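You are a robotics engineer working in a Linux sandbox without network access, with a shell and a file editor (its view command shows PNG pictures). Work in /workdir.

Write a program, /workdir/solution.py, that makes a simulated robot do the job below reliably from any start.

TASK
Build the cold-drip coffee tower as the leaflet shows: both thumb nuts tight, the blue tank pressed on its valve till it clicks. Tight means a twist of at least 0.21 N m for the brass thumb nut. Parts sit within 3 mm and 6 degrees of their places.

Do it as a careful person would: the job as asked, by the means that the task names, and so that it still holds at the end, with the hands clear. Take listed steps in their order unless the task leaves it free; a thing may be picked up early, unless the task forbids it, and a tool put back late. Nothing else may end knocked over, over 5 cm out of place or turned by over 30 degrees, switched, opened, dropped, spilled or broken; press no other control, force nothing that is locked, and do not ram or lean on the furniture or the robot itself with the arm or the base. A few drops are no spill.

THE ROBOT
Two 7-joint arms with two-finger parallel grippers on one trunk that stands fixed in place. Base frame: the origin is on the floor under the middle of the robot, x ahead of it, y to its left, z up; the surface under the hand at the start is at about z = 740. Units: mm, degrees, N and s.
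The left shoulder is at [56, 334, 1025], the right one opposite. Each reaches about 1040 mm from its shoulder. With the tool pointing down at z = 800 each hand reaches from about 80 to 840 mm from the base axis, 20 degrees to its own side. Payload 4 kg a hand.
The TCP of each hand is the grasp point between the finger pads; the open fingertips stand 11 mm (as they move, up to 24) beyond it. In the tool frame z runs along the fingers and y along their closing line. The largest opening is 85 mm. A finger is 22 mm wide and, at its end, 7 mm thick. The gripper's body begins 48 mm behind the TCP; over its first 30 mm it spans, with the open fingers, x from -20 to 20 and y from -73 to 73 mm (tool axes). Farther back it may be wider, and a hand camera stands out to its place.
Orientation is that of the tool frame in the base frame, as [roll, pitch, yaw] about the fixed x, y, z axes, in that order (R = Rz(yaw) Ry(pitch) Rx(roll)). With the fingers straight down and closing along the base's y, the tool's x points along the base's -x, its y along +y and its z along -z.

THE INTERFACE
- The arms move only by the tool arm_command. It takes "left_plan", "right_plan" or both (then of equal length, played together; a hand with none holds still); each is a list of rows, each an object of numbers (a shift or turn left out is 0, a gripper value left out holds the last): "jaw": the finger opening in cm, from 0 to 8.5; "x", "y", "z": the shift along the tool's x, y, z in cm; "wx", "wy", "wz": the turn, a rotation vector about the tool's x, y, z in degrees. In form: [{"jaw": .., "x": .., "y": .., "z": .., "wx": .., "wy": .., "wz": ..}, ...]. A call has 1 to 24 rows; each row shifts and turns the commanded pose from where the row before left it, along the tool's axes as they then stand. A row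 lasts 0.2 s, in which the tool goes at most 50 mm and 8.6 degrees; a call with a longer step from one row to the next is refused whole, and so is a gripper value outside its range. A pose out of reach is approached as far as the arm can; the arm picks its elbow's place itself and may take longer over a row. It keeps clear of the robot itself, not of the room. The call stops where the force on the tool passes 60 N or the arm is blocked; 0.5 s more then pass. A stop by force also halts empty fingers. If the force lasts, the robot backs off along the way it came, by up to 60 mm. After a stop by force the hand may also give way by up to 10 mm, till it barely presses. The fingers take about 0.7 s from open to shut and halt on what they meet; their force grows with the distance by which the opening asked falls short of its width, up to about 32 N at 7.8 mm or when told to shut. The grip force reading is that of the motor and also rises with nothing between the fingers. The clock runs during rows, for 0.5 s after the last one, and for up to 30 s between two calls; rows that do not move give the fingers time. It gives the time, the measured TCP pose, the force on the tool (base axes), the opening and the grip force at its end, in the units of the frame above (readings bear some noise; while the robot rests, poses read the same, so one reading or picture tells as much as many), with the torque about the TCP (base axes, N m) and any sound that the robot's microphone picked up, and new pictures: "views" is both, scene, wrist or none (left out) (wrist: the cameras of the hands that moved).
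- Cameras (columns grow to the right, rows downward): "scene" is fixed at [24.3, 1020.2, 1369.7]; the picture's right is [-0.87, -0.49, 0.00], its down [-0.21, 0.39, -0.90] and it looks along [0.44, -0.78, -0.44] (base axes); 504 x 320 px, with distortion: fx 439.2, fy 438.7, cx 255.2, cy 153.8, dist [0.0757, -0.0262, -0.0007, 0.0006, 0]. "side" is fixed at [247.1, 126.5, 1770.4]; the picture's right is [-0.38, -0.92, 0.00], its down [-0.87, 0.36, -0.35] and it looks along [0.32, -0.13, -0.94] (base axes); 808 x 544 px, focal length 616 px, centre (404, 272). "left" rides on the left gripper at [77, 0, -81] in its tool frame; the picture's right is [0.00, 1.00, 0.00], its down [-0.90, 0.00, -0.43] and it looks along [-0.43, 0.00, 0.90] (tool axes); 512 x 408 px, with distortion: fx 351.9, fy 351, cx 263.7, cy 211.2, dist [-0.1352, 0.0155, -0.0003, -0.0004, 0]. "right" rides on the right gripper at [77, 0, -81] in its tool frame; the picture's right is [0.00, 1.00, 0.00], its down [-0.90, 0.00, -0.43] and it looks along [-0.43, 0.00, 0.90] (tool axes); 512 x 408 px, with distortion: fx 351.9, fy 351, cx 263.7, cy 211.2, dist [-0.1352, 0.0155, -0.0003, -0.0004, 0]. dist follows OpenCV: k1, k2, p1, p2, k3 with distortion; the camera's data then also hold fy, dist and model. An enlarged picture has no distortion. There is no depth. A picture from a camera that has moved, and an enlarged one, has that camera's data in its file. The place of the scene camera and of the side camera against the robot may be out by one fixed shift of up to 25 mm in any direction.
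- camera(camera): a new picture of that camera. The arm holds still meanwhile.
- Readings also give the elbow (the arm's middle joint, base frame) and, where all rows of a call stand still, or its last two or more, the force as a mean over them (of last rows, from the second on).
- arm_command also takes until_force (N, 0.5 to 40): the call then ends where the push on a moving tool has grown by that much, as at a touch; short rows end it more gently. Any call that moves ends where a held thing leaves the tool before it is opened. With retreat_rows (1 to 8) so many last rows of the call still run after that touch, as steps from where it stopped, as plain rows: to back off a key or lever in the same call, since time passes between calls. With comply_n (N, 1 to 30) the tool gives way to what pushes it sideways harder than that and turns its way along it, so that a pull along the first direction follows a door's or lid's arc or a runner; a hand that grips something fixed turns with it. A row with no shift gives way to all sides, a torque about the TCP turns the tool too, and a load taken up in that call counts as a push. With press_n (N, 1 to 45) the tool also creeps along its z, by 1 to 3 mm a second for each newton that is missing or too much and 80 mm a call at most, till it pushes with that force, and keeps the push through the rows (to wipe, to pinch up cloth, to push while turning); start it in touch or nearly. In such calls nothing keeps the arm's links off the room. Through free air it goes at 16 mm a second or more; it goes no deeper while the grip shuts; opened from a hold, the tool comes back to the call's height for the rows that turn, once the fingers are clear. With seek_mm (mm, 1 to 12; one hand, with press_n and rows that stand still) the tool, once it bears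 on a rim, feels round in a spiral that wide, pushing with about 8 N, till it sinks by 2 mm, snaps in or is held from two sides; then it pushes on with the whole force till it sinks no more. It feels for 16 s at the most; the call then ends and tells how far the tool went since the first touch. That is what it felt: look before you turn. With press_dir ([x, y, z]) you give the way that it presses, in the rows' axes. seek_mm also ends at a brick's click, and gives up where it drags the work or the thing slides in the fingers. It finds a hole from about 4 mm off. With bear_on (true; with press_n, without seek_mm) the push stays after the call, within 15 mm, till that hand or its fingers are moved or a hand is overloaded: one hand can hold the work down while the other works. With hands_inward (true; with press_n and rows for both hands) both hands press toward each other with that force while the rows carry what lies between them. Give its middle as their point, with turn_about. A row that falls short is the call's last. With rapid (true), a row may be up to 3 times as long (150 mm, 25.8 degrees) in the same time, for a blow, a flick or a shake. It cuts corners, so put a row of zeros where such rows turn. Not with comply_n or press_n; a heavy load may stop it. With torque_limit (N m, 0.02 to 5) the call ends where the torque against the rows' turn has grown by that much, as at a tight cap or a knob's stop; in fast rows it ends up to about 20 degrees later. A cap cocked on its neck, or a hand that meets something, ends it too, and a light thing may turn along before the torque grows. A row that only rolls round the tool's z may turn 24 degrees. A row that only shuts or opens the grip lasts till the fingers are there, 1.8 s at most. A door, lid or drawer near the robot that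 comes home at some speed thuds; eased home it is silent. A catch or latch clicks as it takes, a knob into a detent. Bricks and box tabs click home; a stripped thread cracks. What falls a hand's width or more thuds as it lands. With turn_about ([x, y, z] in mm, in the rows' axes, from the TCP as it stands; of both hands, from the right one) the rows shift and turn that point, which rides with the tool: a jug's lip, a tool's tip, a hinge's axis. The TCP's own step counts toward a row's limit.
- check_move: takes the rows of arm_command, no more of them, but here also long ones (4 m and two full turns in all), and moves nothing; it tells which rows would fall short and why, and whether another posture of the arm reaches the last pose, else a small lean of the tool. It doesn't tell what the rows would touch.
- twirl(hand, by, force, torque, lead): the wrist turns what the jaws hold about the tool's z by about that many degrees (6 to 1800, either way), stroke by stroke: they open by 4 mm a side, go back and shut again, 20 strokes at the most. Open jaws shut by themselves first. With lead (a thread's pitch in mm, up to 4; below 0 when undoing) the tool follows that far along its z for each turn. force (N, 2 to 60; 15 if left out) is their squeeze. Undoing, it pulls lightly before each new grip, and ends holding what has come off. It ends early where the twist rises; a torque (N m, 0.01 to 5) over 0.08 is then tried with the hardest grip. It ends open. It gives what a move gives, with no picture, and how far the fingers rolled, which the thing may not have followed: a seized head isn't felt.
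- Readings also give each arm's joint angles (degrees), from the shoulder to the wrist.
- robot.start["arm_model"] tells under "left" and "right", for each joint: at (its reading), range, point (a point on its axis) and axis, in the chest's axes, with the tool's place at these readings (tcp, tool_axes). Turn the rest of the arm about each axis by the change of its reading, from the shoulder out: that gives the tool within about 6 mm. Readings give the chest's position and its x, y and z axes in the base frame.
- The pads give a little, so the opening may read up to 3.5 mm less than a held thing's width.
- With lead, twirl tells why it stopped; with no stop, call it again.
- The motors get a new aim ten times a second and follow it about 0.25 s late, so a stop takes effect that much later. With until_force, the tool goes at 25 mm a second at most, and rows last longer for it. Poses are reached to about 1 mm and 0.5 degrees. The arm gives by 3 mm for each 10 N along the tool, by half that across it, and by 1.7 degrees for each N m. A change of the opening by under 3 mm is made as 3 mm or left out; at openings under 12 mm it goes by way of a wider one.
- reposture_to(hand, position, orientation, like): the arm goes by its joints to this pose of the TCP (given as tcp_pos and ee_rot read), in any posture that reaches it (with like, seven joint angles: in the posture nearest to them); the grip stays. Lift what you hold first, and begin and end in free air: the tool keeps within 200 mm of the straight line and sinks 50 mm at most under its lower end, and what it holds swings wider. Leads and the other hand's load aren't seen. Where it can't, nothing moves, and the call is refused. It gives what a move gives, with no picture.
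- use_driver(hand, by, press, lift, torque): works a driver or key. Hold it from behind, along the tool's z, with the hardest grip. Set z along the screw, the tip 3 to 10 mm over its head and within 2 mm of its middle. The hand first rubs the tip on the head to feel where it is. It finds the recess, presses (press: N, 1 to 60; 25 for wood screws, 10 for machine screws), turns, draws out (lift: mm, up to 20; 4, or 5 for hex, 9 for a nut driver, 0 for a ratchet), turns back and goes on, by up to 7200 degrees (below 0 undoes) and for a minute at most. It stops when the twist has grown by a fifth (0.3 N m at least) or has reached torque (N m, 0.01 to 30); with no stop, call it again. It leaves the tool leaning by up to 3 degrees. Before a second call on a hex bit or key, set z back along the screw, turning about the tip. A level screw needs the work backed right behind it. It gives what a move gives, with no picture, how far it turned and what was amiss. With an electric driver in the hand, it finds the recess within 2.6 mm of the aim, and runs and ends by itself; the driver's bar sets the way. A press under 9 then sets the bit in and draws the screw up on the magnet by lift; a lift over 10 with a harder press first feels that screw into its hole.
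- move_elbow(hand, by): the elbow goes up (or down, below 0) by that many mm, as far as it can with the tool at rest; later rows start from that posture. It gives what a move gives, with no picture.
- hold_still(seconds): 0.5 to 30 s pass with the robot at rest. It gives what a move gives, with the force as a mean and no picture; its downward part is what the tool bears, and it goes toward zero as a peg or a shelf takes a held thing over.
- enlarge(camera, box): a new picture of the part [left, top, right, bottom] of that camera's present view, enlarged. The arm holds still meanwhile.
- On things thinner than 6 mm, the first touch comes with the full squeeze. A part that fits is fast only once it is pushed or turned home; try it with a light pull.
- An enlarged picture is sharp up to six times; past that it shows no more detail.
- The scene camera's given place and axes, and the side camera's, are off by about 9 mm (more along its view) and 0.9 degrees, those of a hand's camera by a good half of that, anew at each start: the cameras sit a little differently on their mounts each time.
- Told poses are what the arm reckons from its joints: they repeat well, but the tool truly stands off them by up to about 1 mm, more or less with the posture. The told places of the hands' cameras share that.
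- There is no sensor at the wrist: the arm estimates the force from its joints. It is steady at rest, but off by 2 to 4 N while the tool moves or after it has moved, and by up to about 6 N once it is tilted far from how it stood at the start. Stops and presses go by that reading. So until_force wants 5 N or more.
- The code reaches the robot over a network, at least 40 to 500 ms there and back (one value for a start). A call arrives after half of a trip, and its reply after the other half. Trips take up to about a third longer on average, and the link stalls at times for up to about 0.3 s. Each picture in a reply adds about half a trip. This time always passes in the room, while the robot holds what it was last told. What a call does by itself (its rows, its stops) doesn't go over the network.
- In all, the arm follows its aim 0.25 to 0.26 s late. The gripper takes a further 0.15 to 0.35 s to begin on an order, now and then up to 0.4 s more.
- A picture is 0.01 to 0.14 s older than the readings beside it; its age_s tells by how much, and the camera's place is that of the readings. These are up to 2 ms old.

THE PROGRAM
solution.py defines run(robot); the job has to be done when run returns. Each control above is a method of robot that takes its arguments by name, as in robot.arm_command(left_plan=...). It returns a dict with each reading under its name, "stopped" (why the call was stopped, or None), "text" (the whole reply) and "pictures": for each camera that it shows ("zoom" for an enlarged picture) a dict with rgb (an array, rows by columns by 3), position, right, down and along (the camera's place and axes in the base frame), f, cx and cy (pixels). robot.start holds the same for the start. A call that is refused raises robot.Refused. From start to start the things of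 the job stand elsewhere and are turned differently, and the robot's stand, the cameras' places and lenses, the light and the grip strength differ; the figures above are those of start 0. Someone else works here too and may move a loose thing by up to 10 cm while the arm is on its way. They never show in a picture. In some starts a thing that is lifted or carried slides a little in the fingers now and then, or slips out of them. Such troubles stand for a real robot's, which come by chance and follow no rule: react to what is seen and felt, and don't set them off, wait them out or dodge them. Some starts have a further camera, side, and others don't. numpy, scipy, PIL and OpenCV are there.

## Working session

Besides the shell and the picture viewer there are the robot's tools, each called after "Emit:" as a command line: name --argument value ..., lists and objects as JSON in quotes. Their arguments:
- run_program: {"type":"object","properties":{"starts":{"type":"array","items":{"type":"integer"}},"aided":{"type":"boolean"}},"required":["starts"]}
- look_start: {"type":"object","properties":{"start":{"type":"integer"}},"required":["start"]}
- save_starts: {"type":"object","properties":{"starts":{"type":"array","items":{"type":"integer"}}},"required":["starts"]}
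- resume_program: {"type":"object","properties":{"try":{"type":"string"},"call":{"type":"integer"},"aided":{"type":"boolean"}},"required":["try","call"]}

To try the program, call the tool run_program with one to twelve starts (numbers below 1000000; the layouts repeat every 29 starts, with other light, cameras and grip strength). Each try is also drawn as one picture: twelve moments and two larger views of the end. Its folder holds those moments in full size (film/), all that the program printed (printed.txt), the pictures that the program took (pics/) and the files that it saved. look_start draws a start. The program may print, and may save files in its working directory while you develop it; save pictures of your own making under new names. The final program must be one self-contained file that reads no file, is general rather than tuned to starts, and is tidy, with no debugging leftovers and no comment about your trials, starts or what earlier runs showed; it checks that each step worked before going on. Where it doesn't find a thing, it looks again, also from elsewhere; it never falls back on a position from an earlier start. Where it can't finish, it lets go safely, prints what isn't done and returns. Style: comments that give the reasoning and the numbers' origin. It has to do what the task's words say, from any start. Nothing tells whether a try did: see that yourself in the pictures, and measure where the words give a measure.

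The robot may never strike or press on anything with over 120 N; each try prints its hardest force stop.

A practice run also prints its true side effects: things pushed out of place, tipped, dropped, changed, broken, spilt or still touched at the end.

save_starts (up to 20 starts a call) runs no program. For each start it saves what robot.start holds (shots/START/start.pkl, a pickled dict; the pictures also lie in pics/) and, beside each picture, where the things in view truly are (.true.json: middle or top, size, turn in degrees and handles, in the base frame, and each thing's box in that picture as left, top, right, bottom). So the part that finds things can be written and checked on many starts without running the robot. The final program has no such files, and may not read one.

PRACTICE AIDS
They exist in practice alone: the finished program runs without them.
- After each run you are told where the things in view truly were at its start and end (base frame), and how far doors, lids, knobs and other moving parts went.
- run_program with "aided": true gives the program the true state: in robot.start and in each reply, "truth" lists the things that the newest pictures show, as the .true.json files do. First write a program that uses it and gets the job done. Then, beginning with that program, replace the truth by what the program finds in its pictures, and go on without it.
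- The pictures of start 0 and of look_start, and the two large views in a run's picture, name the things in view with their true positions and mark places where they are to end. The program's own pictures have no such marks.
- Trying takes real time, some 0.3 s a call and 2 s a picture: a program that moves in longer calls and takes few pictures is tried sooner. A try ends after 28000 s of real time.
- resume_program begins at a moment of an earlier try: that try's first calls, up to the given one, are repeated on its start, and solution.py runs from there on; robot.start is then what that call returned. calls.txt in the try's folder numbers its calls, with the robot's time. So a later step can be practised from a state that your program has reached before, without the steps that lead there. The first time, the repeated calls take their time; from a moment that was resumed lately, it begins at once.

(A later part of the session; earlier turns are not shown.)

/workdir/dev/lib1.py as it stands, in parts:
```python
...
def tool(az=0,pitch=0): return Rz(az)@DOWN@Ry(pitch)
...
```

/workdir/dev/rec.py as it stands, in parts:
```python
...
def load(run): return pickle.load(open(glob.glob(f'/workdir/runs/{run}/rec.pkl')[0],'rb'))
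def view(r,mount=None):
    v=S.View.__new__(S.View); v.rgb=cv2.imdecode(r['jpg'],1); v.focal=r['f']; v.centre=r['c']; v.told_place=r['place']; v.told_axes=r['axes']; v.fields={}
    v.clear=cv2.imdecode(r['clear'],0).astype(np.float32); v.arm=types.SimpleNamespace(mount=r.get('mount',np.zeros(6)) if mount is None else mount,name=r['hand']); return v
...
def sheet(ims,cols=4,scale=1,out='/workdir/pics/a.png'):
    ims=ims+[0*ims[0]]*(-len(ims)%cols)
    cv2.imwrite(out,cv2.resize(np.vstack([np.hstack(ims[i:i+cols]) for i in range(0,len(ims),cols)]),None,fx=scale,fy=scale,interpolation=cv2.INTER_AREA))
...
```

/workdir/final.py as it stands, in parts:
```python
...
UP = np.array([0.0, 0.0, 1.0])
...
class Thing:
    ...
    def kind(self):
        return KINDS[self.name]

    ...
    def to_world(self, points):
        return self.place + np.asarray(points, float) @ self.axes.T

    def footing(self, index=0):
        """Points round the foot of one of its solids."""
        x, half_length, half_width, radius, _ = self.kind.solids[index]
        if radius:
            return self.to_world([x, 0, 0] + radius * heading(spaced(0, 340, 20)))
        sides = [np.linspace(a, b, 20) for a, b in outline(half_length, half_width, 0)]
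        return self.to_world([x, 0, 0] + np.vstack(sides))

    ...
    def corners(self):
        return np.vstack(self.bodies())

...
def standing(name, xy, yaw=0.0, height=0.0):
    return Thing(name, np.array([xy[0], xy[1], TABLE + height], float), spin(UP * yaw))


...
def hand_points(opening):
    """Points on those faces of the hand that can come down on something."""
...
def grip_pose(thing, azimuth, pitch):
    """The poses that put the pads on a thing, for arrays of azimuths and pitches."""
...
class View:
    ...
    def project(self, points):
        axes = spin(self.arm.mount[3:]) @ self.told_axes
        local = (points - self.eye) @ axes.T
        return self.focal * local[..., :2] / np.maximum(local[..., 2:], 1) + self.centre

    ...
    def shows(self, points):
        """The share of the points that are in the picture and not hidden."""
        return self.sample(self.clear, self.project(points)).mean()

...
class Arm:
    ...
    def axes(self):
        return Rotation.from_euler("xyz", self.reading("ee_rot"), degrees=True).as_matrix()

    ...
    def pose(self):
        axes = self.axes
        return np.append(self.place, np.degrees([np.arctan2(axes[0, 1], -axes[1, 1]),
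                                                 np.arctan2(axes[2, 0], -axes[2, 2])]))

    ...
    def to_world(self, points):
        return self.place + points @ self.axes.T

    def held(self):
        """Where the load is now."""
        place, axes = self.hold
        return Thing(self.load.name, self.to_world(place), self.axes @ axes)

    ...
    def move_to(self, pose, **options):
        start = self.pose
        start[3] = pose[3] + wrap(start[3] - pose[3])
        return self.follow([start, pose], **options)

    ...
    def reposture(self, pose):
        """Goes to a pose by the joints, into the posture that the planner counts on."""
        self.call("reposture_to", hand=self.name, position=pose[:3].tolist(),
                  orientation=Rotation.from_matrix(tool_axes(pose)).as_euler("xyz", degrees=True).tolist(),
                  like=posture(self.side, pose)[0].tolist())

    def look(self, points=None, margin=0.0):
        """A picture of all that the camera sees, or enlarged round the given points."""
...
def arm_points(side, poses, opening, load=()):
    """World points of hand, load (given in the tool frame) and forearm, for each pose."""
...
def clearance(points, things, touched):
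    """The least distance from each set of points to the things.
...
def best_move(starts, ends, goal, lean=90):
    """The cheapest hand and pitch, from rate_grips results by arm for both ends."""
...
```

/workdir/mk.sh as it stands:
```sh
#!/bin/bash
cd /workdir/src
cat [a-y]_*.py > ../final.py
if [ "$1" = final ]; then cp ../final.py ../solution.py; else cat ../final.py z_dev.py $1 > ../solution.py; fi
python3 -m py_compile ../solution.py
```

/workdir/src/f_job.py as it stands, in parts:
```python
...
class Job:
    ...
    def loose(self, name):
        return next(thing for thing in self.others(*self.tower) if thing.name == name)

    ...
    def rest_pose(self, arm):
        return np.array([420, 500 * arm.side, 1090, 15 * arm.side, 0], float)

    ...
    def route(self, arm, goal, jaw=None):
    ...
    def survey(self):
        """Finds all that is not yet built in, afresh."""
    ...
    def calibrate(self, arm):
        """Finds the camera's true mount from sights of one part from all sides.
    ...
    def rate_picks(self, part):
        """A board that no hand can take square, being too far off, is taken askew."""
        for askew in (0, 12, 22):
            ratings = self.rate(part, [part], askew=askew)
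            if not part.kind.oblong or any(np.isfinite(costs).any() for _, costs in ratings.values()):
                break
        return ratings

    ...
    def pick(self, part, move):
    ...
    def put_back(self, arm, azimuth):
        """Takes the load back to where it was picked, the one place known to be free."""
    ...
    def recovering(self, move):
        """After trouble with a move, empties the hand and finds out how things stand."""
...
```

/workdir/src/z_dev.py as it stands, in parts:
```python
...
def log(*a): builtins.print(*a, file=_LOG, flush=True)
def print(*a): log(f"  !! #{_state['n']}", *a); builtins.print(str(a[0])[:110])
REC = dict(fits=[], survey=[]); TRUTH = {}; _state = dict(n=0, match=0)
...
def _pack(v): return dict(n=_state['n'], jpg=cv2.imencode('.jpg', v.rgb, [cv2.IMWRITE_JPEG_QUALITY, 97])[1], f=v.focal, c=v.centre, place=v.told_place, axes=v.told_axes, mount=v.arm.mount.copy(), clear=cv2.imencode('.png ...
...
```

Emit:
run_program --starts '[32,34,46,35,9,14,18,1]' --aided true

```text
start 32: the program ran to its end; ended at 1231 s after 572 calls; force stops 0; side effects: none; picture: runs/017_start32/film.png
truly, at the start (base frame, mm): tower base middle [695.0, 56.0, 849.0], turned -100.0 degrees; clear carafe middle [519.0, 274.0, 770.0], turned 103.0 degrees; black funnel middle [530.0, 401.0, 748.0], turned -78.0 degrees; dark shelf board middle [674.0, 449.0, 746.0], turned -104.0 degrees; amber grounds cup middle [511.0, 88.0, 767.0], turned -23.0 degrees; mesh filter middle [821.0, 295.0, 761.0], turned -82.0 degrees; white drip spreader middle [673.0, 246.0, 747.0], turned -157.0 degrees; pale shelf board middle [562.0, -77.0, 746.0], turned -98.0 degrees; steel drip valve middle [773.0, -310.0,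 761.0], turned 127.0 degrees; wooden tank lid middle [687.0, -231.0, 752.0], turned 28.0 degrees; brass thumb nut middle [602.0, -247.0, 747.0], turned 35.0 degrees; brass thumb nut middle [485.0, -34.0, 747.0], turned 82.0 degrees; blue water tank middle [719.0, -121.0, 773.0], turned -32.0 degrees
truly, at the end (base frame, mm): tower base middle [641.0, 82.0, 849.0], turned -124.0 degrees; clear carafe middle [642.0, 81.0, 792.0], turned 121.0 degrees; black funnel middle [642.0, 81.0, 822.0], turned -60.0 degrees; dark shelf board middle [642.0, 82.0, 858.0], turned -124.0 degrees; amber grounds cup middle [643.0, 82.0, 869.0], turned 70.0 degrees; mesh filter middle [644.0, 82.0, 866.0], turned -78.0 degrees; white drip spreader middle [643.0, 82.0, 896.0], turned 176.0 degrees; pale shelf board middle [641.0, 81.0, 942.0], turned 55.0 degrees; steel drip valve middle [641.0, 82.0, 947.0], turned 160.0 degrees; wooden tank lid middle [641.0, 81.0, 1024.0], turned 47.0 degrees; brass thumb nut middle [602.0, 24.0, 955.0], turned 35.0 degrees; brass thumb nut middle [681.0, 139.0, 955.0], turned 82.0 degrees; blue water tank middle [641.0, 82.0, 986.0], turned -21.0 degrees

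start 34: the program ran to its end; ended at 1367 s after 595 calls; force stops 0; side effects: none; picture: runs/017_start34/film.png
truly, at the start (base frame, mm): tower base middle [729.0, -75.0, 849.0], turned 180.0 degrees; clear carafe middle [838.0, 141.0, 770.0], turned -10.0 degrees; black funnel middle [541.0, 9.0, 748.0], turned 120.0 degrees; dark shelf board middle [695.0, 179.0, 746.0], turned -22.0 degrees; amber grounds cup middle [526.0, 236.0, 767.0], turned -177.0 degrees; mesh filter middle [472.0, 130.0, 761.0], turned -81.0 degrees; white drip spreader middle [634.0, 69.0, 747.0], turned -78.0 degrees; pale shelf board middle [802.0, -294.0, 746.0], turned -96.0 degrees; steel drip valve middle [527.0, -234.0, 761.0], turned 20.0 degrees; wooden tank lid middle [691.0, -353.0, 752.0], turned 132.0 degrees; brass thumb nut middle [594.0, -123.0, 747.0], turned 96.0 degrees; brass thumb nut middle [587.0, -366.0, 747.0], turned -19.0 degrees; blue water tank middle [707.0, -580.0, 773.0], turned -176.0 degrees
truly, at the end (base frame, mm): tower base middle [589.0, -89.0, 849.0], turned -174.0 degrees; clear carafe middle [589.0, -88.0, 792.0], turned -15.0 degrees; black funnel middle [589.0, -88.0, 822.0], turned 83.0 degrees; dark shelf board middle [589.0, -89.0, 858.0], turned 6.0 degrees; amber grounds cup middle [588.0, -89.0, 869.0], turned 175.0 degrees; mesh filter middle [588.0, -90.0, 866.0], turned -109.0 degrees; white drip spreader middle [588.0, -89.0, 896.0], turned -87.0 degrees; pale shelf board middle [588.0, -89.0, 942.0], turned -174.0 degrees; steel drip valve middle [588.0, -89.0, 947.0], turned 26.0 degrees; wooden tank lid middle [588.0, -89.0, 1024.0], turned 152.0 degrees; brass thumb nut middle [519.0, -96.0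, 955.0], turned 134.0 degrees; brass thumb nut middle [658.0, -81.0, 955.0], turned -34.0 degrees; blue water tank middle [588.0, -89.0, 986.0], turned -127.0 degrees
Looking again: the valve did not come up with the hand.

start 46: the program ran to its end; ended at 1192 s after 531 calls; force stops 0; side effects: none; picture: runs/017_start46/film.png
truly, at the start (base frame, mm): tower base middle [662.0, 28.0, 849.0], turned 3.0 degrees; clear carafe middle [703.0, 201.0, 770.0], turned 129.0 degrees; black funnel middle [616.0, 162.0, 748.0], turned 86.0 degrees; dark shelf board middle [469.0, 265.0, 746.0], turned -98.0 degrees; amber grounds cup middle [636.0, 366.0, 767.0], turned 169.0 degrees; mesh filter middle [455.0, 480.0, 761.0], turned 88.0 degrees; white drip spreader middle [606.0, 252.0, 747.0], turned 28.0 degrees; pale shelf board middle [550.0, -159.0, 746.0], turned -87.0 degrees; steel drip valve middle [534.0, -325.0, 761.0], turned -130.0 degrees; wooden tank lid middle [671.0, -169.0, 752.0], turned -156.0 degrees; brass thumb nut middle [431.0, -138.0, 747.0], turned 123.0 degrees; brass thumb nut middle [751.0, -265.0, 747.0], turned -90.0 degrees; blue water tank middle [449.0, 26.0, 773.0], turned -143.0 degrees
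truly, at the end (base frame, mm): tower base middle [562.0, 20.0, 849.0], turned 3.0 degrees; clear carafe middle [563.0, 20.0, 792.0], turned 94.0 degrees; black funnel middle [563.0, 20.0, 822.0], turned 81.0 degrees; dark shelf board middle [563.0, 20.0, 858.0], turned 2.0 degrees; amber grounds cup middle [563.0, 20.0, 869.0], turned 104.0 degrees; mesh filter middle [563.0, 20.0, 866.0], turned 45.0 degrees; white drip spreader middle [563.0, 20.0, 896.0], turned 22.0 degrees; pale shelf board middle [562.0, 20.0, 942.0], turned 3.0 degrees; steel drip valve middle [570.0, -159.0, 755.0], turned -111.0 degrees; wooden tank lid middle [671.0, -169.0, 752.0], turned -156.0 degrees; brass thumb nut middle [632.0, 23.0, 955.0], turned 137.0 degrees; brass thumb nut middle [493.0, 17.0, 955.0], turned -71.0 degrees; blue water tank middle [461.0, -199.0, 773.0], turned -151.0 degrees
Looking again: the left arm stopped on its way: stopped in row 4 (left hand): the held thing left the tool; th
Looking again: the left arm stopped on its way: stopped in row 1 (left hand): the held thing left the tool; th
Looking again: the right arm stopped on its way: stopped in row 7 (right hand): the held thing left the tool; 
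<run_path>.Trouble: the valve cannot be found

start 35: the program ran to its end; ended at 1246 s after 564 calls; force stops 0; side effects: none; picture: runs/017_start35/film.png
truly, at the start (base frame, mm): tower base middle [648.0, -9.0, 849.0], turned -152.0 degrees; clear carafe middle [487.0, 72.0, 770.0], turned -180.0 degrees; black funnel middle [470.0, 248.0, 748.0], turned 84.0 degrees; dark shelf board middle [572.0, 210.0, 746.0], turned -101.0 degrees; amber grounds cup middle [405.0, 60.0, 767.0], turned 96.0 degrees; mesh filter middle [701.0, 210.0, 761.0], turned -84.0 degrees; white drip spreader middle [713.0, 295.0, 747.0], turned -145.0 degrees; pale shelf board middle [548.0, -226.0, 746.0], turned -146.0 degrees; steel drip valve middle [632.0, -353.0, 761.0], turned -74.0 degrees; wooden tank lid middle [472.0, -83.0, 752.0], turned -75.0 degrees; brass thumb nut middle [391.0, -5.0, 747.0], turned -75.0 degrees; brass thumb nut middle [378.0, -78.0, 747.0], turned 99.0 degrees; blue water tank middle [460.0, -373.0, 773.0], turned -121.0 degrees
truly, at the end (base frame, mm): tower base middle [618.0, 34.0, 849.0], turned -121.0 degrees; clear carafe middle [618.0, 34.0, 792.0], turned 153.0 degrees; black funnel middle [618.0, 34.0, 822.0], turned 47.0 degrees; dark shelf board middle [618.0, 34.0, 858.0], turned -120.0 degrees; amber grounds cup middle [618.0, 34.0, 869.0], turned 81.0 degrees; mesh filter middle [617.0, 35.0, 866.0], turned -144.0 degrees; white drip spreader middle [618.0, 34.0, 896.0], turned 136.0 degrees; pale shelf board middle [619.0, 34.0, 942.0], turned -120.0 degrees; steel drip valve middle [618.0, 35.0, 947.0], turned -52.0 degrees; wooden tank lid middle [619.0, 34.0, 1023.0], turned -69.0 degrees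; brass thumb nut middle [654.0, 94.0, 955.0], turned -59.0 degrees; brass thumb nut middle [582.0, -26.0, 955.0], turned 62.0 degrees; blue water tank middle [618.0, 35.0, 985.0], turned -104.0 degrees
Looking again: the spreader did not come up with the hand.
Looking again: the lid did not come up with the hand.

start 9: the program ran to its end; ended at 1269 s after 516 calls; force stops 0; side effects: none; picture: runs/017_start9/film.png
truly, at the start (base frame, mm): tower base middle [617.0, -44.0, 849.0], turned 10.0 degrees; clear carafe middle [427.0, 61.0, 770.0], turned -87.0 degrees; black funnel middle [728.0, 458.0, 748.0], turned -112.0 degrees; dark shelf board middle [552.0, 423.0, 746.0], turned 105.0 degrees; amber grounds cup middle [675.0, 284.0, 767.0], turned -27.0 degrees; mesh filter middle [749.0, 136.0, 761.0], turned 150.0 degrees; white drip spreader middle [553.0, 104.0, 747.0], turned -149.0 degrees; pale shelf board middle [735.0, -210.0, 746.0], turned -166.0 degrees; steel drip valve middle [388.0, -336.0, 761.0], turned -128.0 degrees; wooden tank lid middle [656.0, -397.0, 752.0], turned 2.0 degrees; brass thumb nut middle [455.0, -27.0, 747.0], turned -40.0 degrees; brass thumb nut middle [468.0, -229.0, 747.0], turned 77.0 degrees; blue water tank middle [538.0, -422.0, 773.0], turned -134.0 degrees
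truly, at the end (base frame, mm): tower base middle [580.0, -73.0, 849.0], turned 23.0 degrees; clear carafe middle [580.0, -73.0, 792.0], turned -86.0 degrees; black funnel middle [580.0, -73.0, 822.0], turned -141.0 degrees; dark shelf board middle [580.0, -73.0, 858.0], turned 23.0 degrees; amber grounds cup middle [581.0, -73.0, 869.0], turned -34.0 degrees; mesh filter middle [581.0, -74.0, 866.0], turned 144.0 degrees; white drip spreader middle [581.0, -73.0, 896.0], turned -164.0 degrees; pale shelf board middle [580.0, -73.0, 942.0], turned -158.0 degrees; steel drip valve middle [414.0, -296.0, 755.0], turned 145.0 degrees; wooden tank lid middle [656.0, -397.0, 752.0], turned 2.0 degrees; brass thumb nut middle [645.0, -46.0, 955.0], turned -132.0 degrees; brass thumb nut middle [516.0, -100.0, 955.0], turned 81.0 degrees; blue water tank middle [538.0, -422.0, 773.0], turned -134.0 degrees
Looking again: the valve does not go into its seat.
Looking again: the right arm stopped on its way: stopped in row 4 (right hand): the held thing left the tool; 
<run_path>.Trouble: the valve cannot be found

start 14: the program ran to its end; ended at 1321 s after 563 calls; force stops 0; side effects: none; picture: runs/017_start14/film.png
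truly, at the start (base frame, mm): tower base middle [633.0, -43.0, 849.0], turned -101.0 degrees; clear carafe middle [771.0, -125.0, 770.0], turned 162.0 degrees; black funnel middle [497.0, 9.0, 748.0], turned -87.0 degrees; dark shelf board middle [546.0, 189.0, 746.0], turned 122.0 degrees; amber grounds cup middle [765.0, 60.0, 767.0], turned -157.0 degrees; mesh filter middle [930.0, 144.0, 761.0], turned -95.0 degrees; white drip spreader middle [702.0, 240.0, 747.0], turned -154.0 degrees; pale shelf board middle [643.0, -286.0, 746.0], turned -89.0 degrees; steel drip valve middle [731.0, -423.0, 761.0], turned 162.0 degrees; wooden tank lid middle [553.0, -207.0, 752.0], turned -138.0 degrees; brass thumb nut middle [409.0, -104.0, 747.0], turned 167.0 degrees; brass thumb nut middle [444.0, -287.0, 747.0], turned -128.0 degrees; blue water tank middle [755.0, -284.0, 773.0], turned 109.0 degrees
truly, at the end (base frame, mm): tower base middle [624.0, -40.0, 849.0], turned -95.0 degrees; clear carafe middle [625.0, -40.0, 792.0], turned -167.0 degrees; black funnel middle [625.0, -40.0, 822.0], turned -100.0 degrees; dark shelf board middle [624.0, -40.0, 858.0], turned 85.0 degrees; amber grounds cup middle [624.0, -39.0, 869.0], turned 175.0 degrees; mesh filter middle [624.0, -39.0, 866.0], turned -52.0 degrees; white drip spreader middle [623.0, -39.0, 896.0], turned 171.0 degrees; pale shelf board middle [625.0, -40.0, 942.0], turned -95.0 degrees; steel drip valve middle [625.0, -40.0, 947.0], turned -165.0 degrees; wooden tank lid middle [625.0, -40.0, 1024.0], turned -106.0 degrees; brass thumb nut middle [618.0, -110.0, 955.0], turned 111.0 degrees; brass thumb nut middle [630.0, 30.0, 955.0], turned -111.0 degrees; blue water tank middle [625.0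, -40.0, 986.0], turned 134.0 degrees
Looking again: the left arm stopped on its way: stopped in row 14 (left hand): the held thing left the tool; t

start 18: the program ran to its end; ended at 1276 s after 581 calls; force stops 0; side effects: none; picture: runs/017_start18/film.png
truly, at the start (base frame, mm): tower base middle [635.0, 5.0, 849.0], turned 66.0 degrees; clear carafe middle [424.0, 63.0, 770.0], turned -176.0 degrees; black funnel middle [471.0, -22.0, 748.0], turned -31.0 degrees; dark shelf board middle [521.0, 255.0, 746.0], turned 6.0 degrees; amber grounds cup middle [780.0, -243.0, 767.0], turned -81.0 degrees; mesh filter middle [776.0, 8.0, 761.0], turned -62.0 degrees; white drip spreader middle [753.0, 201.0, 747.0], turned 96.0 degrees; pale shelf board middle [665.0, -338.0, 746.0], turned 85.0 degrees; steel drip valve middle [638.0, -510.0, 761.0], turned 23.0 degrees; wooden tank lid middle [560.0, -171.0, 752.0], turned 166.0 degrees; brass thumb nut middle [822.0, -323.0, 747.0], turned -152.0 degrees; brass thumb nut middle [429.0, -247.0, 747.0], turned 153.0 degrees; blue water tank middle [465.0, -139.0, 773.0], turned -13.0 degrees
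truly, at the end (base frame, mm): tower base middle [619.0, 18.0, 849.0], turned 78.0 degrees; clear carafe middle [619.0, 18.0, 792.0], turned -166.0 degrees; black funnel middle [619.0, 18.0, 822.0], turned -48.0 degrees; dark shelf board middle [619.0, 18.0, 858.0], turned -102.0 degrees; amber grounds cup middle [619.0, 19.0, 869.0], turned -68.0 degrees; mesh filter middle [619.0, 18.0, 866.0], turned -89.0 degrees; white drip spreader middle [619.0, 18.0, 896.0], turned 53.0 degrees; pale shelf board middle [618.0, 18.0, 942.0], turned 78.0 degrees; steel drip valve middle [618.0, 18.0, 947.0], turned 64.0 degrees; wooden tank lid middle [618.0, 17.0, 1024.0], turned -176.0 degrees; brass thumb nut middle [634.0, 87.0, 955.0], turned -88.0 degrees; brass thumb nut middle [604.0, -50.0, 955.0], turned 129.0 degrees; blue water tank middle [618.0, 17.0, 986.0], turned 12.0 degrees
Looking again: the dark board is not where it should be.

start 1: the program ran to its end; ended at 1032 s after 510 calls; force stops 0; side effects: none; picture: runs/017_start1/film.png
truly, at the start (base frame, mm): tower base middle [685.0, -262.0, 849.0], turned 96.0 degrees; clear carafe middle [801.0, 9.0, 770.0], turned 87.0 degrees; black funnel middle [465.0, 48.0, 748.0], turned 38.0 degrees; dark shelf board middle [734.0, 131.0, 746.0], turned -161.0 degrees; amber grounds cup middle [556.0, 310.0, 767.0], turned 171.0 degrees; mesh filter middle [705.0, 296.0, 761.0], turned -161.0 degrees; white drip spreader middle [571.0, 142.0, 747.0], turned 41.0 degrees; pale shelf board middle [613.0, -501.0, 746.0], turned -3.0 degrees; steel drip valve middle [567.0, -394.0, 761.0], turned -153.0 degrees; wooden tank lid middle [716.0, -66.0, 752.0], turned -101.0 degrees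; brass thumb nut middle [598.0, -62.0, 747.0], turned -24.0 degrees; brass thumb nut middle [520.0, -97.0, 747.0], turned -78.0 degrees; blue water tank middle [519.0, -300.0, 773.0], turned -140.0 degrees
truly, at the end (base frame, mm): tower base middle [685.0, -262.0, 849.0], turned 96.0 degrees; clear carafe middle [785.0, -7.0, 770.0], turned 94.0 degrees; black funnel middle [465.0, 48.0, 748.0], turned 38.0 degrees; dark shelf board middle [734.0, 131.0, 746.0], turned -161.0 degrees; amber grounds cup middle [556.0, 310.0, 767.0], turned 171.0 degrees; mesh filter middle [705.0, 296.0, 761.0], turned -161.0 degrees; white drip spreader middle [571.0, 142.0, 747.0], turned 41.0 degrees; pale shelf board middle [613.0, -501.0, 746.0], turned -3.0 degrees; steel drip valve middle [567.0, -394.0, 761.0], turned -153.0 degrees; wooden tank lid middle [716.0, -66.0, 752.0], turned -101.0 degrees; brass thumb nut middle [598.0, -62.0, 747.0], turned -24.0 degrees; brass thumb nut middle [520.0, -97.0, 747.0], turned -78.0 degrees; blue water tank middle [519.0, -300.0, 773.0], turned -140.0 degrees
Looking again: the carafe met something on its way down.
Looking again: the carafe met something on its way down.
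Looking again: the carafe met something on its way down.
Looking again: the carafe met something on its way down.
Looking again: the carafe met something on its way down.
Looking again: the carafe met something on its way down.
Looking again: the carafe met something on its way down.
Looking again: the left arm stopped on its way: stopped in row 3 (left hand): the held thing left the tool; th
<run_path>.Trouble: the carafe could not be put in place
```

```bash
cd /workdir && cat > dev/lg.sh <<'EOF'
#!/bin/bash
# short digest of the logs of a run
for d in /workdir/runs/$1*; do echo "#### $(basename $d)"; grep -E "!!|dragged|^end|thud|left the tool.*F |False" $d/log.txt | grep -v "!!.*\(left the tool\|did not come up\)" | sed 's/stopped in //; s/the held thing left the tool/SLIP/; s/Looking again: //; s/ arm_command//; s/ F \[[^]]*\] \[[^]]*\]//' | uniq -f2 | cut -c1-${2:-150}; awk '/ hold /{ if ($0 !~ /d=\[ *-?0\. +-?0\. +-?0\. *\]/) print }' $d/log.txt | awk -F'err' '{split($2,a,/[][ ]+/); if (a[2]^2+a[3]^2>2.5 || a[4]^2>4 || $0 ~ /a=\[[^]]*[ -]([3-9]|[1-9][0-9])\./) print}' | cut -c1-150; done
EOF
dev/lg.sh 017
```

```text
#### 017_start1
  !! #107 the carafe met something on its way down.
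      #491 ['row 3 (left hand): SLIP'] [804.0, 14.7, 881.1] 46.1
end 510 1031.3 {}
    #443 hold carafe m=1.18/1.15 d=[ 0.3 -0.4 -0.1] a=[ 0.  -0.1 -0. ] err [ 1.6 -0.6  0.2] tilt 0
#### 017_start14
  dragged to [624. -41. 740.] 85
      #248 ['heard: thud', 'row 14 (left hand): SLIP'] [701.2, -215.9, 922.0] 0.0
end 563 1320.5 {}
#### 017_start18
  dragged to [619.  19. 740.] 78
  !! #182 the dark board is not where it should be.
end 581 1275.5 {}
    #222 hold dark board m=1.81/1.89 d=[-0.8  1.9 -0.1] a=[-0.  -0.3  0.3] err [-0.4  1.6  0.4] tilt 0 dyaw 0.3
#### 017_start32
  dragged to [648.  73. 740.] 49
  dragged to [642.  82. 740.] 56
end 572 1231.3 {}
#### 017_start34
  dragged to [588. -88. 740.] 6
      #470 ['row 6 (right hand): SLIP'] [525.7, -233.9, 833.9] 0.0
end 595 1367.0 {}
#### 017_start35
  dragged to [619.  36. 740.] 59
      #298 ['row 6 (left hand): SLIP'] [713.7, 296.5, 807.0] 44.6
      #512 ['row 6 (left hand): SLIP'] [472.1, -81.4, 818.8] 0.0
end 564 1245.6 {}
    #143 hold carafe m=1.62/1.63 d=[0.2 0.5 2.9] a=[ 0.   0.4 -0. ] err [1.2 1.6 0.1] tilt 0
    #176 hold funnel m=2.38/2.09 d=[-1.2  0.8 -0.5] a=[-0.   0.1  0. ] err [0.4 1.6 0. ] tilt 0
    #204 hold dark board m=1.94/2.06 d=[-0.4  0.4  0.5] a=[ 0.  -0.3  0.1] err [ 1.   1.7 -0.7] tilt 0 dyaw 0.1
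    #332 hold spreader m=2.22/2.35 d=[-2.   0.1  0.2] a=[0.  0.2 0. ] err [1.2 1.7 0.2] tilt 0
#### 017_start46
  dragged to [562.  19. 740.] 3
      #245 ['row 4 (left hand): SLIP'] [629.2, 289.8, 875.9] 16.1
      #331 ['heard: thud', 'row 1 (left hand): SLIP'] [604.7, 247.8, 845.0] 3.1
      #485 ['heard: thud', 'row 7 (right hand): SLIP'] [559.5, -129.0, 930.4] 0.0
end 531 1191.7 {'valve': [([570.0, -159.0, 755.0], 56)]}
#### 017_start9
  dragged to [579. -71. 740.] 23
  !! #416 the valve does not go into its seat.
      #470 ['row 4 (right hand): SLIP'] [450.8, -280.2, 883.2] 0.0
end 516 1268.6 {'valve': [([414.0, -296.0, 755.0], 56)]}
    #155 hold funnel m=2.51/2.24 d=[-0.3  0.5 -0.9] a=[ 0.  -0.1 -0. ] err [-0.2  1.6 -0.3] tilt 0
```

```bash
cd /workdir && sed -n '/install/,/#107 /p' runs/017_start1/log.txt | head -20 | cut -c1-200; echo; grep -E "#(39[0-9]|40[0-9]|41[0-6]) |plan valve" runs/017_start9/log.txt | cut -c1-200; echo; grep -E "#(17[0-9]|18[0-2]) |plan dark" runs/017_start18/log.txt | cut -c1-200
```

```text
== #83 t=178.8 install ('carafe', 'base', 0)
  plan carafe at [800.   9.] left pitch 44 az -52->-39 cost 13.6 
    #86 fit carafe approach m=1.33 d=[ 2.  -0.4  0. ] err [ 1.4 -0.4  0. ] tilt 0
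    #89 fit carafe pick m=1.29 d=[-0.2  0.1  0. ] err [ 1.2 -0.3  0. ] tilt 0
    #96 settle left [-0.23 -0.22  0.31]
    #98 fit carafe pick m=1.31 d=[1.  0.1 0. ] err [ 1.1 -0.2  0. ] tilt 0
    #102 route left miss [  0.   1. 154.  -0.  -0.] joints [ 52.  45.  16.  58. -12.  34.   1.] off [ 15.  -2.  35.   2. -43.  -3.  25.]
    #103 fit base insert m=0.81 d=[ 1.9 -0.6  0. ] a=0.31 err [ 1.  -0.7  0. ] tilt 0 dyaw 0.1
    #104 route left miss [  1.  -0. 168.   0.   0.] joints [ 50.  52.  15.  49. -13.  36.   0.] off [ 12.  -2.  33.   2. -42.  -3.  21.]
    #105 hold carafe m=1.20/1.31 d=[0. 0. 0.] a=[0. 0. 0.] err [1.7 0.  0.9] tilt 1
      #107 arm_command ['stopped in row 11 (left hand): touch'] F [1.9, -1.4, -1.0] [0.1, -0.06, -0.1] [680.5, -257.8, 932.4] 56.8
  File "solution.py", line 1288, in install
<run_path>.Trouble: the carafe could not be put in place

end 510 1031.3 {}

  plan valve at [ 389. -335.] right pitch 0 az 30->37 cost 2.4 
    #391 fit pale board insert m=1.95 d=[-1.8 -0.8  0. ] a=0.15 err [0.5 0.9 0. ] tilt 0 dyaw 0.4
    #393 hold valve m=1.32/1.02 d=[-3.4  0.6  0.3] a=[ 0.  -2.5  0. ] err [-0.6 -0.6 -1.2] tilt 0
    #402 settle left [-0.41  0.02  0.32]
      #403 arm_command ['stopped in row 7 (right hand): touch'] F [-1.1, 1.2, 2.1] [-0.27, -0.1, 0.07] [580.3, -71.7, 995.4] 14.0
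      #404 arm_command ['stopped in row 5 (right hand): touch'] F [-1.1, 0.9, 2.2] [-0.29, -0.1, 0.02] [580.4, -71.5, 995.4] 14.0
  #404 lower short 15.8 lateral [-0.7 -0.2] F [-1.1, 0.9, 2.2]
    #407 fit pale board insert m=2.03 d=[-0.2  0.   0. ] a=0.08 err [0.2 0.9 0. ] tilt 0 dyaw 0.5
    #409 hold valve m=1.30/1.02 d=[0. 0. 0.] a=[0. 0. 0.] err [-0.8 -0.4 -0.6] tilt 1
      #414 arm_command ['stopped in row 8 (right hand): touch'] F [-2.0, 0.4, 1.5] [-0.26, -0.17, -0.05] [580.4, -71.7, 995.5] 14.0
      #415 arm_command ['stopped in row 5 (right hand): touch'] F [-1.4, 0.7, 1.9] [-0.2, -0.17, -0.08] [580.4, -71.7, 995.4] 14.0
  #415 lower short 15.8 lateral [-0.5 -0.4] F [-1.4, 0.7, 1.9]
  !! #416 Looking again: the valve does not go into its seat.
  plan valve at [ 390. -332.] right pitch 0 az 30->38 cost 2.4 

    #171 fit funnel insert m=2.08 d=[ 0.2 -0.4  0. ] err [0.3 0.6 0. ] tilt 0
== #171 t=315.2 install ('dark board', 'base', 0)
  plan dark board at [522. 258.] left pitch 0 az 6->-102 cost 5.6 
    #175 fit post measure_posts m=1.60 d=[-0.  0.  0.] err [-0.   1.3  0. ] tilt 0
    #177 fit post measure_posts m=1.97 d=[0.  0.2 0. ] err [0.9 1.3 0. ] tilt 0
    #179 fit dark board approach m=2.19 d=[-0.5 -1.   0. ] a=0.00 err [0.1 1.5 0. ] tilt 0 dyaw -0.3
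    #182 fit dark board pick m=0.45 d=[ 0.2 -0.2  0. ] a=0.27 err [-76.7  -7.7   0. ] tilt 0 dyaw 0.0
  !! #182 Looking again: the dark board is not where it should be.
  plan dark board at [599. 266.] left pitch 0 az 6->-102 cost 5.5 
```

```bash
cd /workdir && grep -E "touch|plan carafe" runs/017_start1/log.txt | cut -c1-140 | head -14; cd dev; python3 -c "
from rec import *
b=S.standing('base',(685,-262),96); seat=S.standing('carafe',(685,-262),0,22)
for az in (-39,-46,-31):
  for op in (57,73):
    p=S.grip_pose(seat,np.array([az]),np.array([44])); pts=S.arm_points(1,p,op); print(az,op,p,S.clearance(pts,[b],(b,)))
p=S.grip_pose(seat,np.array([-39]),np.array([44])); pts=S.arm_points(1,p,57)[0]; hp=S.hand_points(57)
post=b.to_world([70,0,0]); d=np.hypot(*(pts-post)[:,:2].T); i=np.argsort(d)[:5]; print(d[i],hp[i],pts[i,2]-p[0,2])
"
```

```text
  plan carafe at [800.   9.] left pitch 44 az -52->-39 cost 13.6 
      #107 arm_command ['stopped in row 11 (left hand): touch'] F [1.9, -1.4, -1.0] [0.1, -0.06, -0.1] [680.5, -257.8, 932.4] 56.8
      #119 arm_command ['stopped in row 13 (left hand): touch'] F [-1.9, 0.6, -0.2] [-0.06, -0.23, 0.16] [798.3, 15.1, 802.4] 56.8
  plan carafe at [802.  10.] left pitch 44 az -52->-39 cost 13.6 
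      #161 arm_command ['stopped in row 10 (left hand): touch'] F [2.5, -2.3, -1.4] [0.06, -0.04, -0.05] [680.3, -257.8, 932.6] 56.8
      #173 arm_command ['stopped in row 13 (left hand): touch'] F [-1.8, 0.4, 0.3] [-0.11, -0.2, 0.27] [798.5, 15.2, 802.2] 56.8
  plan carafe at [802.  10.] left pitch 44 az -52->-39 cost 13.6 
      #220 arm_command ['stopped in row 10 (left hand): touch'] F [2.0, -2.7, -0.6] [0.11, 0.1, -0.09] [679.1, -258.4, 933.1] 56.8
      #232 arm_command ['stopped in row 12 (left hand): touch'] F [0.1, 1.6, 0.6] [-0.29, 0.11, 0.03] [799.1, 16.0, 801.3] 56.8
  plan carafe at [803.  10.] left pitch 44 az -52->-39 cost 13.6 
      #277 arm_command ['stopped in row 10 (left hand): touch'] F [0.9, -3.0, -0.7] [0.21, -0.15, 0.0] [680.1, -258.2, 934.0] 56.8
      #289 arm_command ['stopped in row 13 (left hand): touch'] F [-1.6, -1.2, 0.6] [0.16, -0.23, 0.21] [799.6, 15.3, 801.5] 56.8
  plan carafe at [804.   9.] left pitch 44 az -52->-39 cost 13.6 
      #334 arm_command ['stopped in row 10 (left hand): touch'] F [2.3, -3.4, -0.3] [0.29, 0.01, 0.14] [679.5, -258.7, 932.8] 56.8
-39 57 [[ 678.3  -256.57  823.79  -39.     44.  ]] [4.97]
-39 73 [[ 678.3  -256.57  823.79  -39.     44.  ]] [7.36]
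-46 57 [[ 679.01 -255.8   823.79  -46.     44.  ]] [2.85]
-46 73 [[ 679.01 -255.8   823.79  -46.     44.  ]] [2.91]
-31 57 [[ 677.61 -257.56  823.79  -31.     44.  ]] [-2.49]
-31 73 [[ 677.61 -257.56  823.79  -31.     44.  ]] [-1.86]
[ 3.4   8.44 10.58 13.1  14.04] [[  80.    -47.   -145.  ]
 [  72.    -47.   -145.  ]
 [  80.    -39.17 -145.  ]
 [  72.    -39.17 -145.  ]
 [  64.    -47.   -145.  ]] [159.88 154.32 159.88 154.32 148.76]
```

```bash
cd /workdir/dev && cat > t11.py <<'EOF'
from rec import *
ims=[]
for run,name in (('016_start17','valve'),('017_start46','valve'),('017_start9','valve'),('016_start6','tank')):
    R=load(run); t=R['survey'][-1]['truth'][name][0]; c=np.array(t['centre']); print(t)
    vs=[view(r) for r in R['survey'][-18:]]
    vs=[v for v in vs if v.shows(c+np.array([[0,0,0],[25,0,0],[-25,0,0],[0,25,0],[0,-25,0]]))>0.99]
    vs.sort(key=lambda v:np.linalg.norm(v.eye-c))
    row=[]
    for v in vs[:4]:
        u=v.project(c); h=42 if name=='valve' else 56
        row.append(cv2.resize(cv2.getRectSubPix(v.rgb[...,::-1].copy(),(2*h,2*h),tuple(map(float,u))),(240,240),interpolation=cv2.INTER_CUBIC))
    row+=[0*row[0]]*(4-len(row)); ims+=row
print(v.rgb.shape,v.focal)
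sheet(ims,8,0.8)
EOF
python3 t11.py
```

```text
{'name': 'steel drip valve', 'centre': [544.0, -361.0, 758.0], 'size': [38.0, 38.0, 42.0], 'yaw': 170.0, 'tilt': 128, 'foot_top_z': [724.0, 791.0]}
{'name': 'steel drip valve', 'centre': [570.0, -159.0, 755.0], 'size': [38.0, 38.0, 42.0], 'yaw': -111.0, 'tilt': 56, 'foot_top_z': [727.0, 783.0]}
{'name': 'steel drip valve', 'centre': [414.0, -296.0, 755.0], 'size': [38.0, 38.0, 42.0], 'yaw': 145.0, 'tilt': 56, 'foot_top_z': [723.0, 787.0]}
{'name': 'blue water tank', 'centre': [532.0, -176.0, 769.0], 'size': [57.0, 57.0, 66.0], 'yaw': -168.0, 'tilt': 90, 'foot_top_z': [728.0, 809.0]}
(410, 512, 3) 302.6
```

View /workdir/pics/a.png

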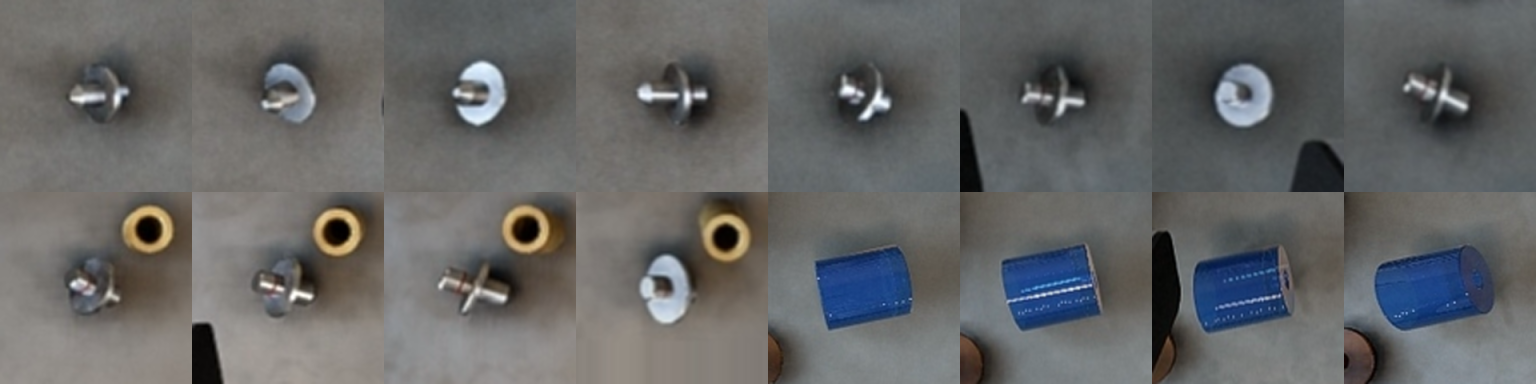

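```bash
cd /workdir && cat > dev/x_prof.py <<'EOF'
def _build(self):
    for arm in self.arms: arm.move_to(np.r_[400, 400 * arm.side, 1130, arm.pose[3:]])
    for arm in self.arms: arm.reposture(self.rest_pose(arm))
    self.survey()
    self.area = ConvexHull(np.vstack([t.footing()[:, :2] for t in self.things if t.name != "leaflet"])).equations
    for arm in self.arms: self.calibrate(arm)
    self.survey()
    REC['prof'] = []
    for name in ('valve', 'nut', 'filter', 'lid', 'funnel', 'spreader', 'cup', 'tank', 'carafe'):
        part = self.loose(name); st = self.rate_picks(part); move = best_move(st, st, part); arm = move.arm
        other = [a for a in self.arms if a is not arm][0]
        with self.recovering(move):
            self.pick(part, move)
            self.route(arm, np.array([400, 60 * arm.side, 1020, -90 * arm.side, 0.]))
            arm.move_to(np.array([400, 60 * arm.side, 980, -90 * arm.side, 80.]))
            c = arm.held().to_world(UP * part.kind.top / 2)
            for off in (30, 110, 170):
                self.route(other, np.array([c[0] - 34, c[1] - off * arm.side, c[2] + 95, 0, 25.5]), jaw=85)
                v = other.look(arm.held().corners(), 6); h = arm.held()
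                REC['prof'].append(dict(_pack(v), name=name, found=(h.place, h.axes)))
            self.route(other, self.rest_pose(other))
            arm.move_to(np.array([400, 60 * arm.side, 1020, -90 * arm.side, 0.]))
            self.put_back(arm, move.azimuth)
Job.build = _build
EOF
./mk.sh ../dev/x_prof.py
```

```text
(no output)
```

Emit:
run_program --starts '[0]' --aided true

```text
start 0: the program ran to its end; ended at 696 s after 407 calls; force stops 0; side effects: none; picture: runs/018_start0/film.png
truly, at the start (base frame, mm): tower base middle [585.0, -19.0, 849.0], turned -89.0 degrees; clear carafe middle [386.0, 224.0, 770.0], turned 93.0 degrees; black funnel middle [513.0, 252.0, 748.0], turned -127.0 degrees; dark shelf board middle [451.0, 26.0, 746.0], turned -74.0 degrees; amber grounds cup middle [502.0, 366.0, 767.0], turned -151.0 degrees; mesh filter middle [719.0, -11.0, 761.0], turned 171.0 degrees; white drip spreader middle [644.0, 321.0, 747.0], turned 113.0 degrees; pale shelf board middle [487.0, -417.0, 746.0], turned -23.0 degrees; steel drip valve middle [562.0, -254.0, 761.0], turned 50.0 degrees; wooden tank lid middle [760.0, -216.0, 752.0], turned 39.0 degrees; brass thumb nut middle [351.0, -22.0, 747.0], turned -124.0 degrees; brass thumb nut middle [417.0, -168.0, 747.0], turned 177.0 degrees; blue water tank middle [670.0, 173.0, 773.0], turned -41.0 degrees
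truly, at the end (base frame, mm): tower base middle [585.0, -19.0, 849.0], turned -89.0 degrees; clear carafe middle [387.0, 225.0, 770.0], turned 93.0 degrees; black funnel middle [514.0, 253.0, 748.0], turned -128.0 degrees; dark shelf board middle [451.0, 26.0, 746.0], turned -74.0 degrees; amber grounds cup middle [502.0, 367.0, 767.0], turned -151.0 degrees; mesh filter middle [719.0, -11.0, 761.0], turned 172.0 degrees; white drip spreader middle [645.0, 322.0, 748.0], turned 112.0 degrees; pale shelf board middle [487.0, -417.0, 746.0], turned -23.0 degrees; steel drip valve middle [563.0, -255.0, 761.0], turned 51.0 degrees; wooden tank lid middle [760.0, -216.0, 752.0], turned 39.0 degrees; brass thumb nut middle [351.0, -22.0, 747.0], turned -124.0 degrees; brass thumb nut middle [418.0, -167.0, 747.0], turned 178.0 degrees; blue water tank middle [670.0, 174.0, 773.0], turned -41.0 degrees
```

```bash
cd /workdir/dev && cat > t12.py <<'EOF'
from rec import *
R=load('018_start0'); P=R['prof']; ims=[]
for r in P[0::3]+P[2::3]:
    v=view(r); t=S.Thing(r['name'],*r['found']); im=v.rgb[...,::-1].copy()
    # ruler along the axis: ticks each 5 mm
    y=np.cross(t.axes[:,2],v.eye-t.place); y/=np.linalg.norm(y)
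    if len(ims)<9:
      for z in range(0,int(t.kind.top)+1,2 if t.kind.top<30 else 5):
        for rr in np.arange(0,t.kind.radius+2,5):
            u=v.project(t.place+z*t.axes[:,2]+rr*y); cv2.circle(im,tuple((u*8).round().astype(int)),10,(0,255,0),-1,cv2.LINE_AA,3)
    ims.append(im[:410,:512])
sheet(ims,6,0.6)
EOF
python3 t12.py
```

```text
(no output)
```

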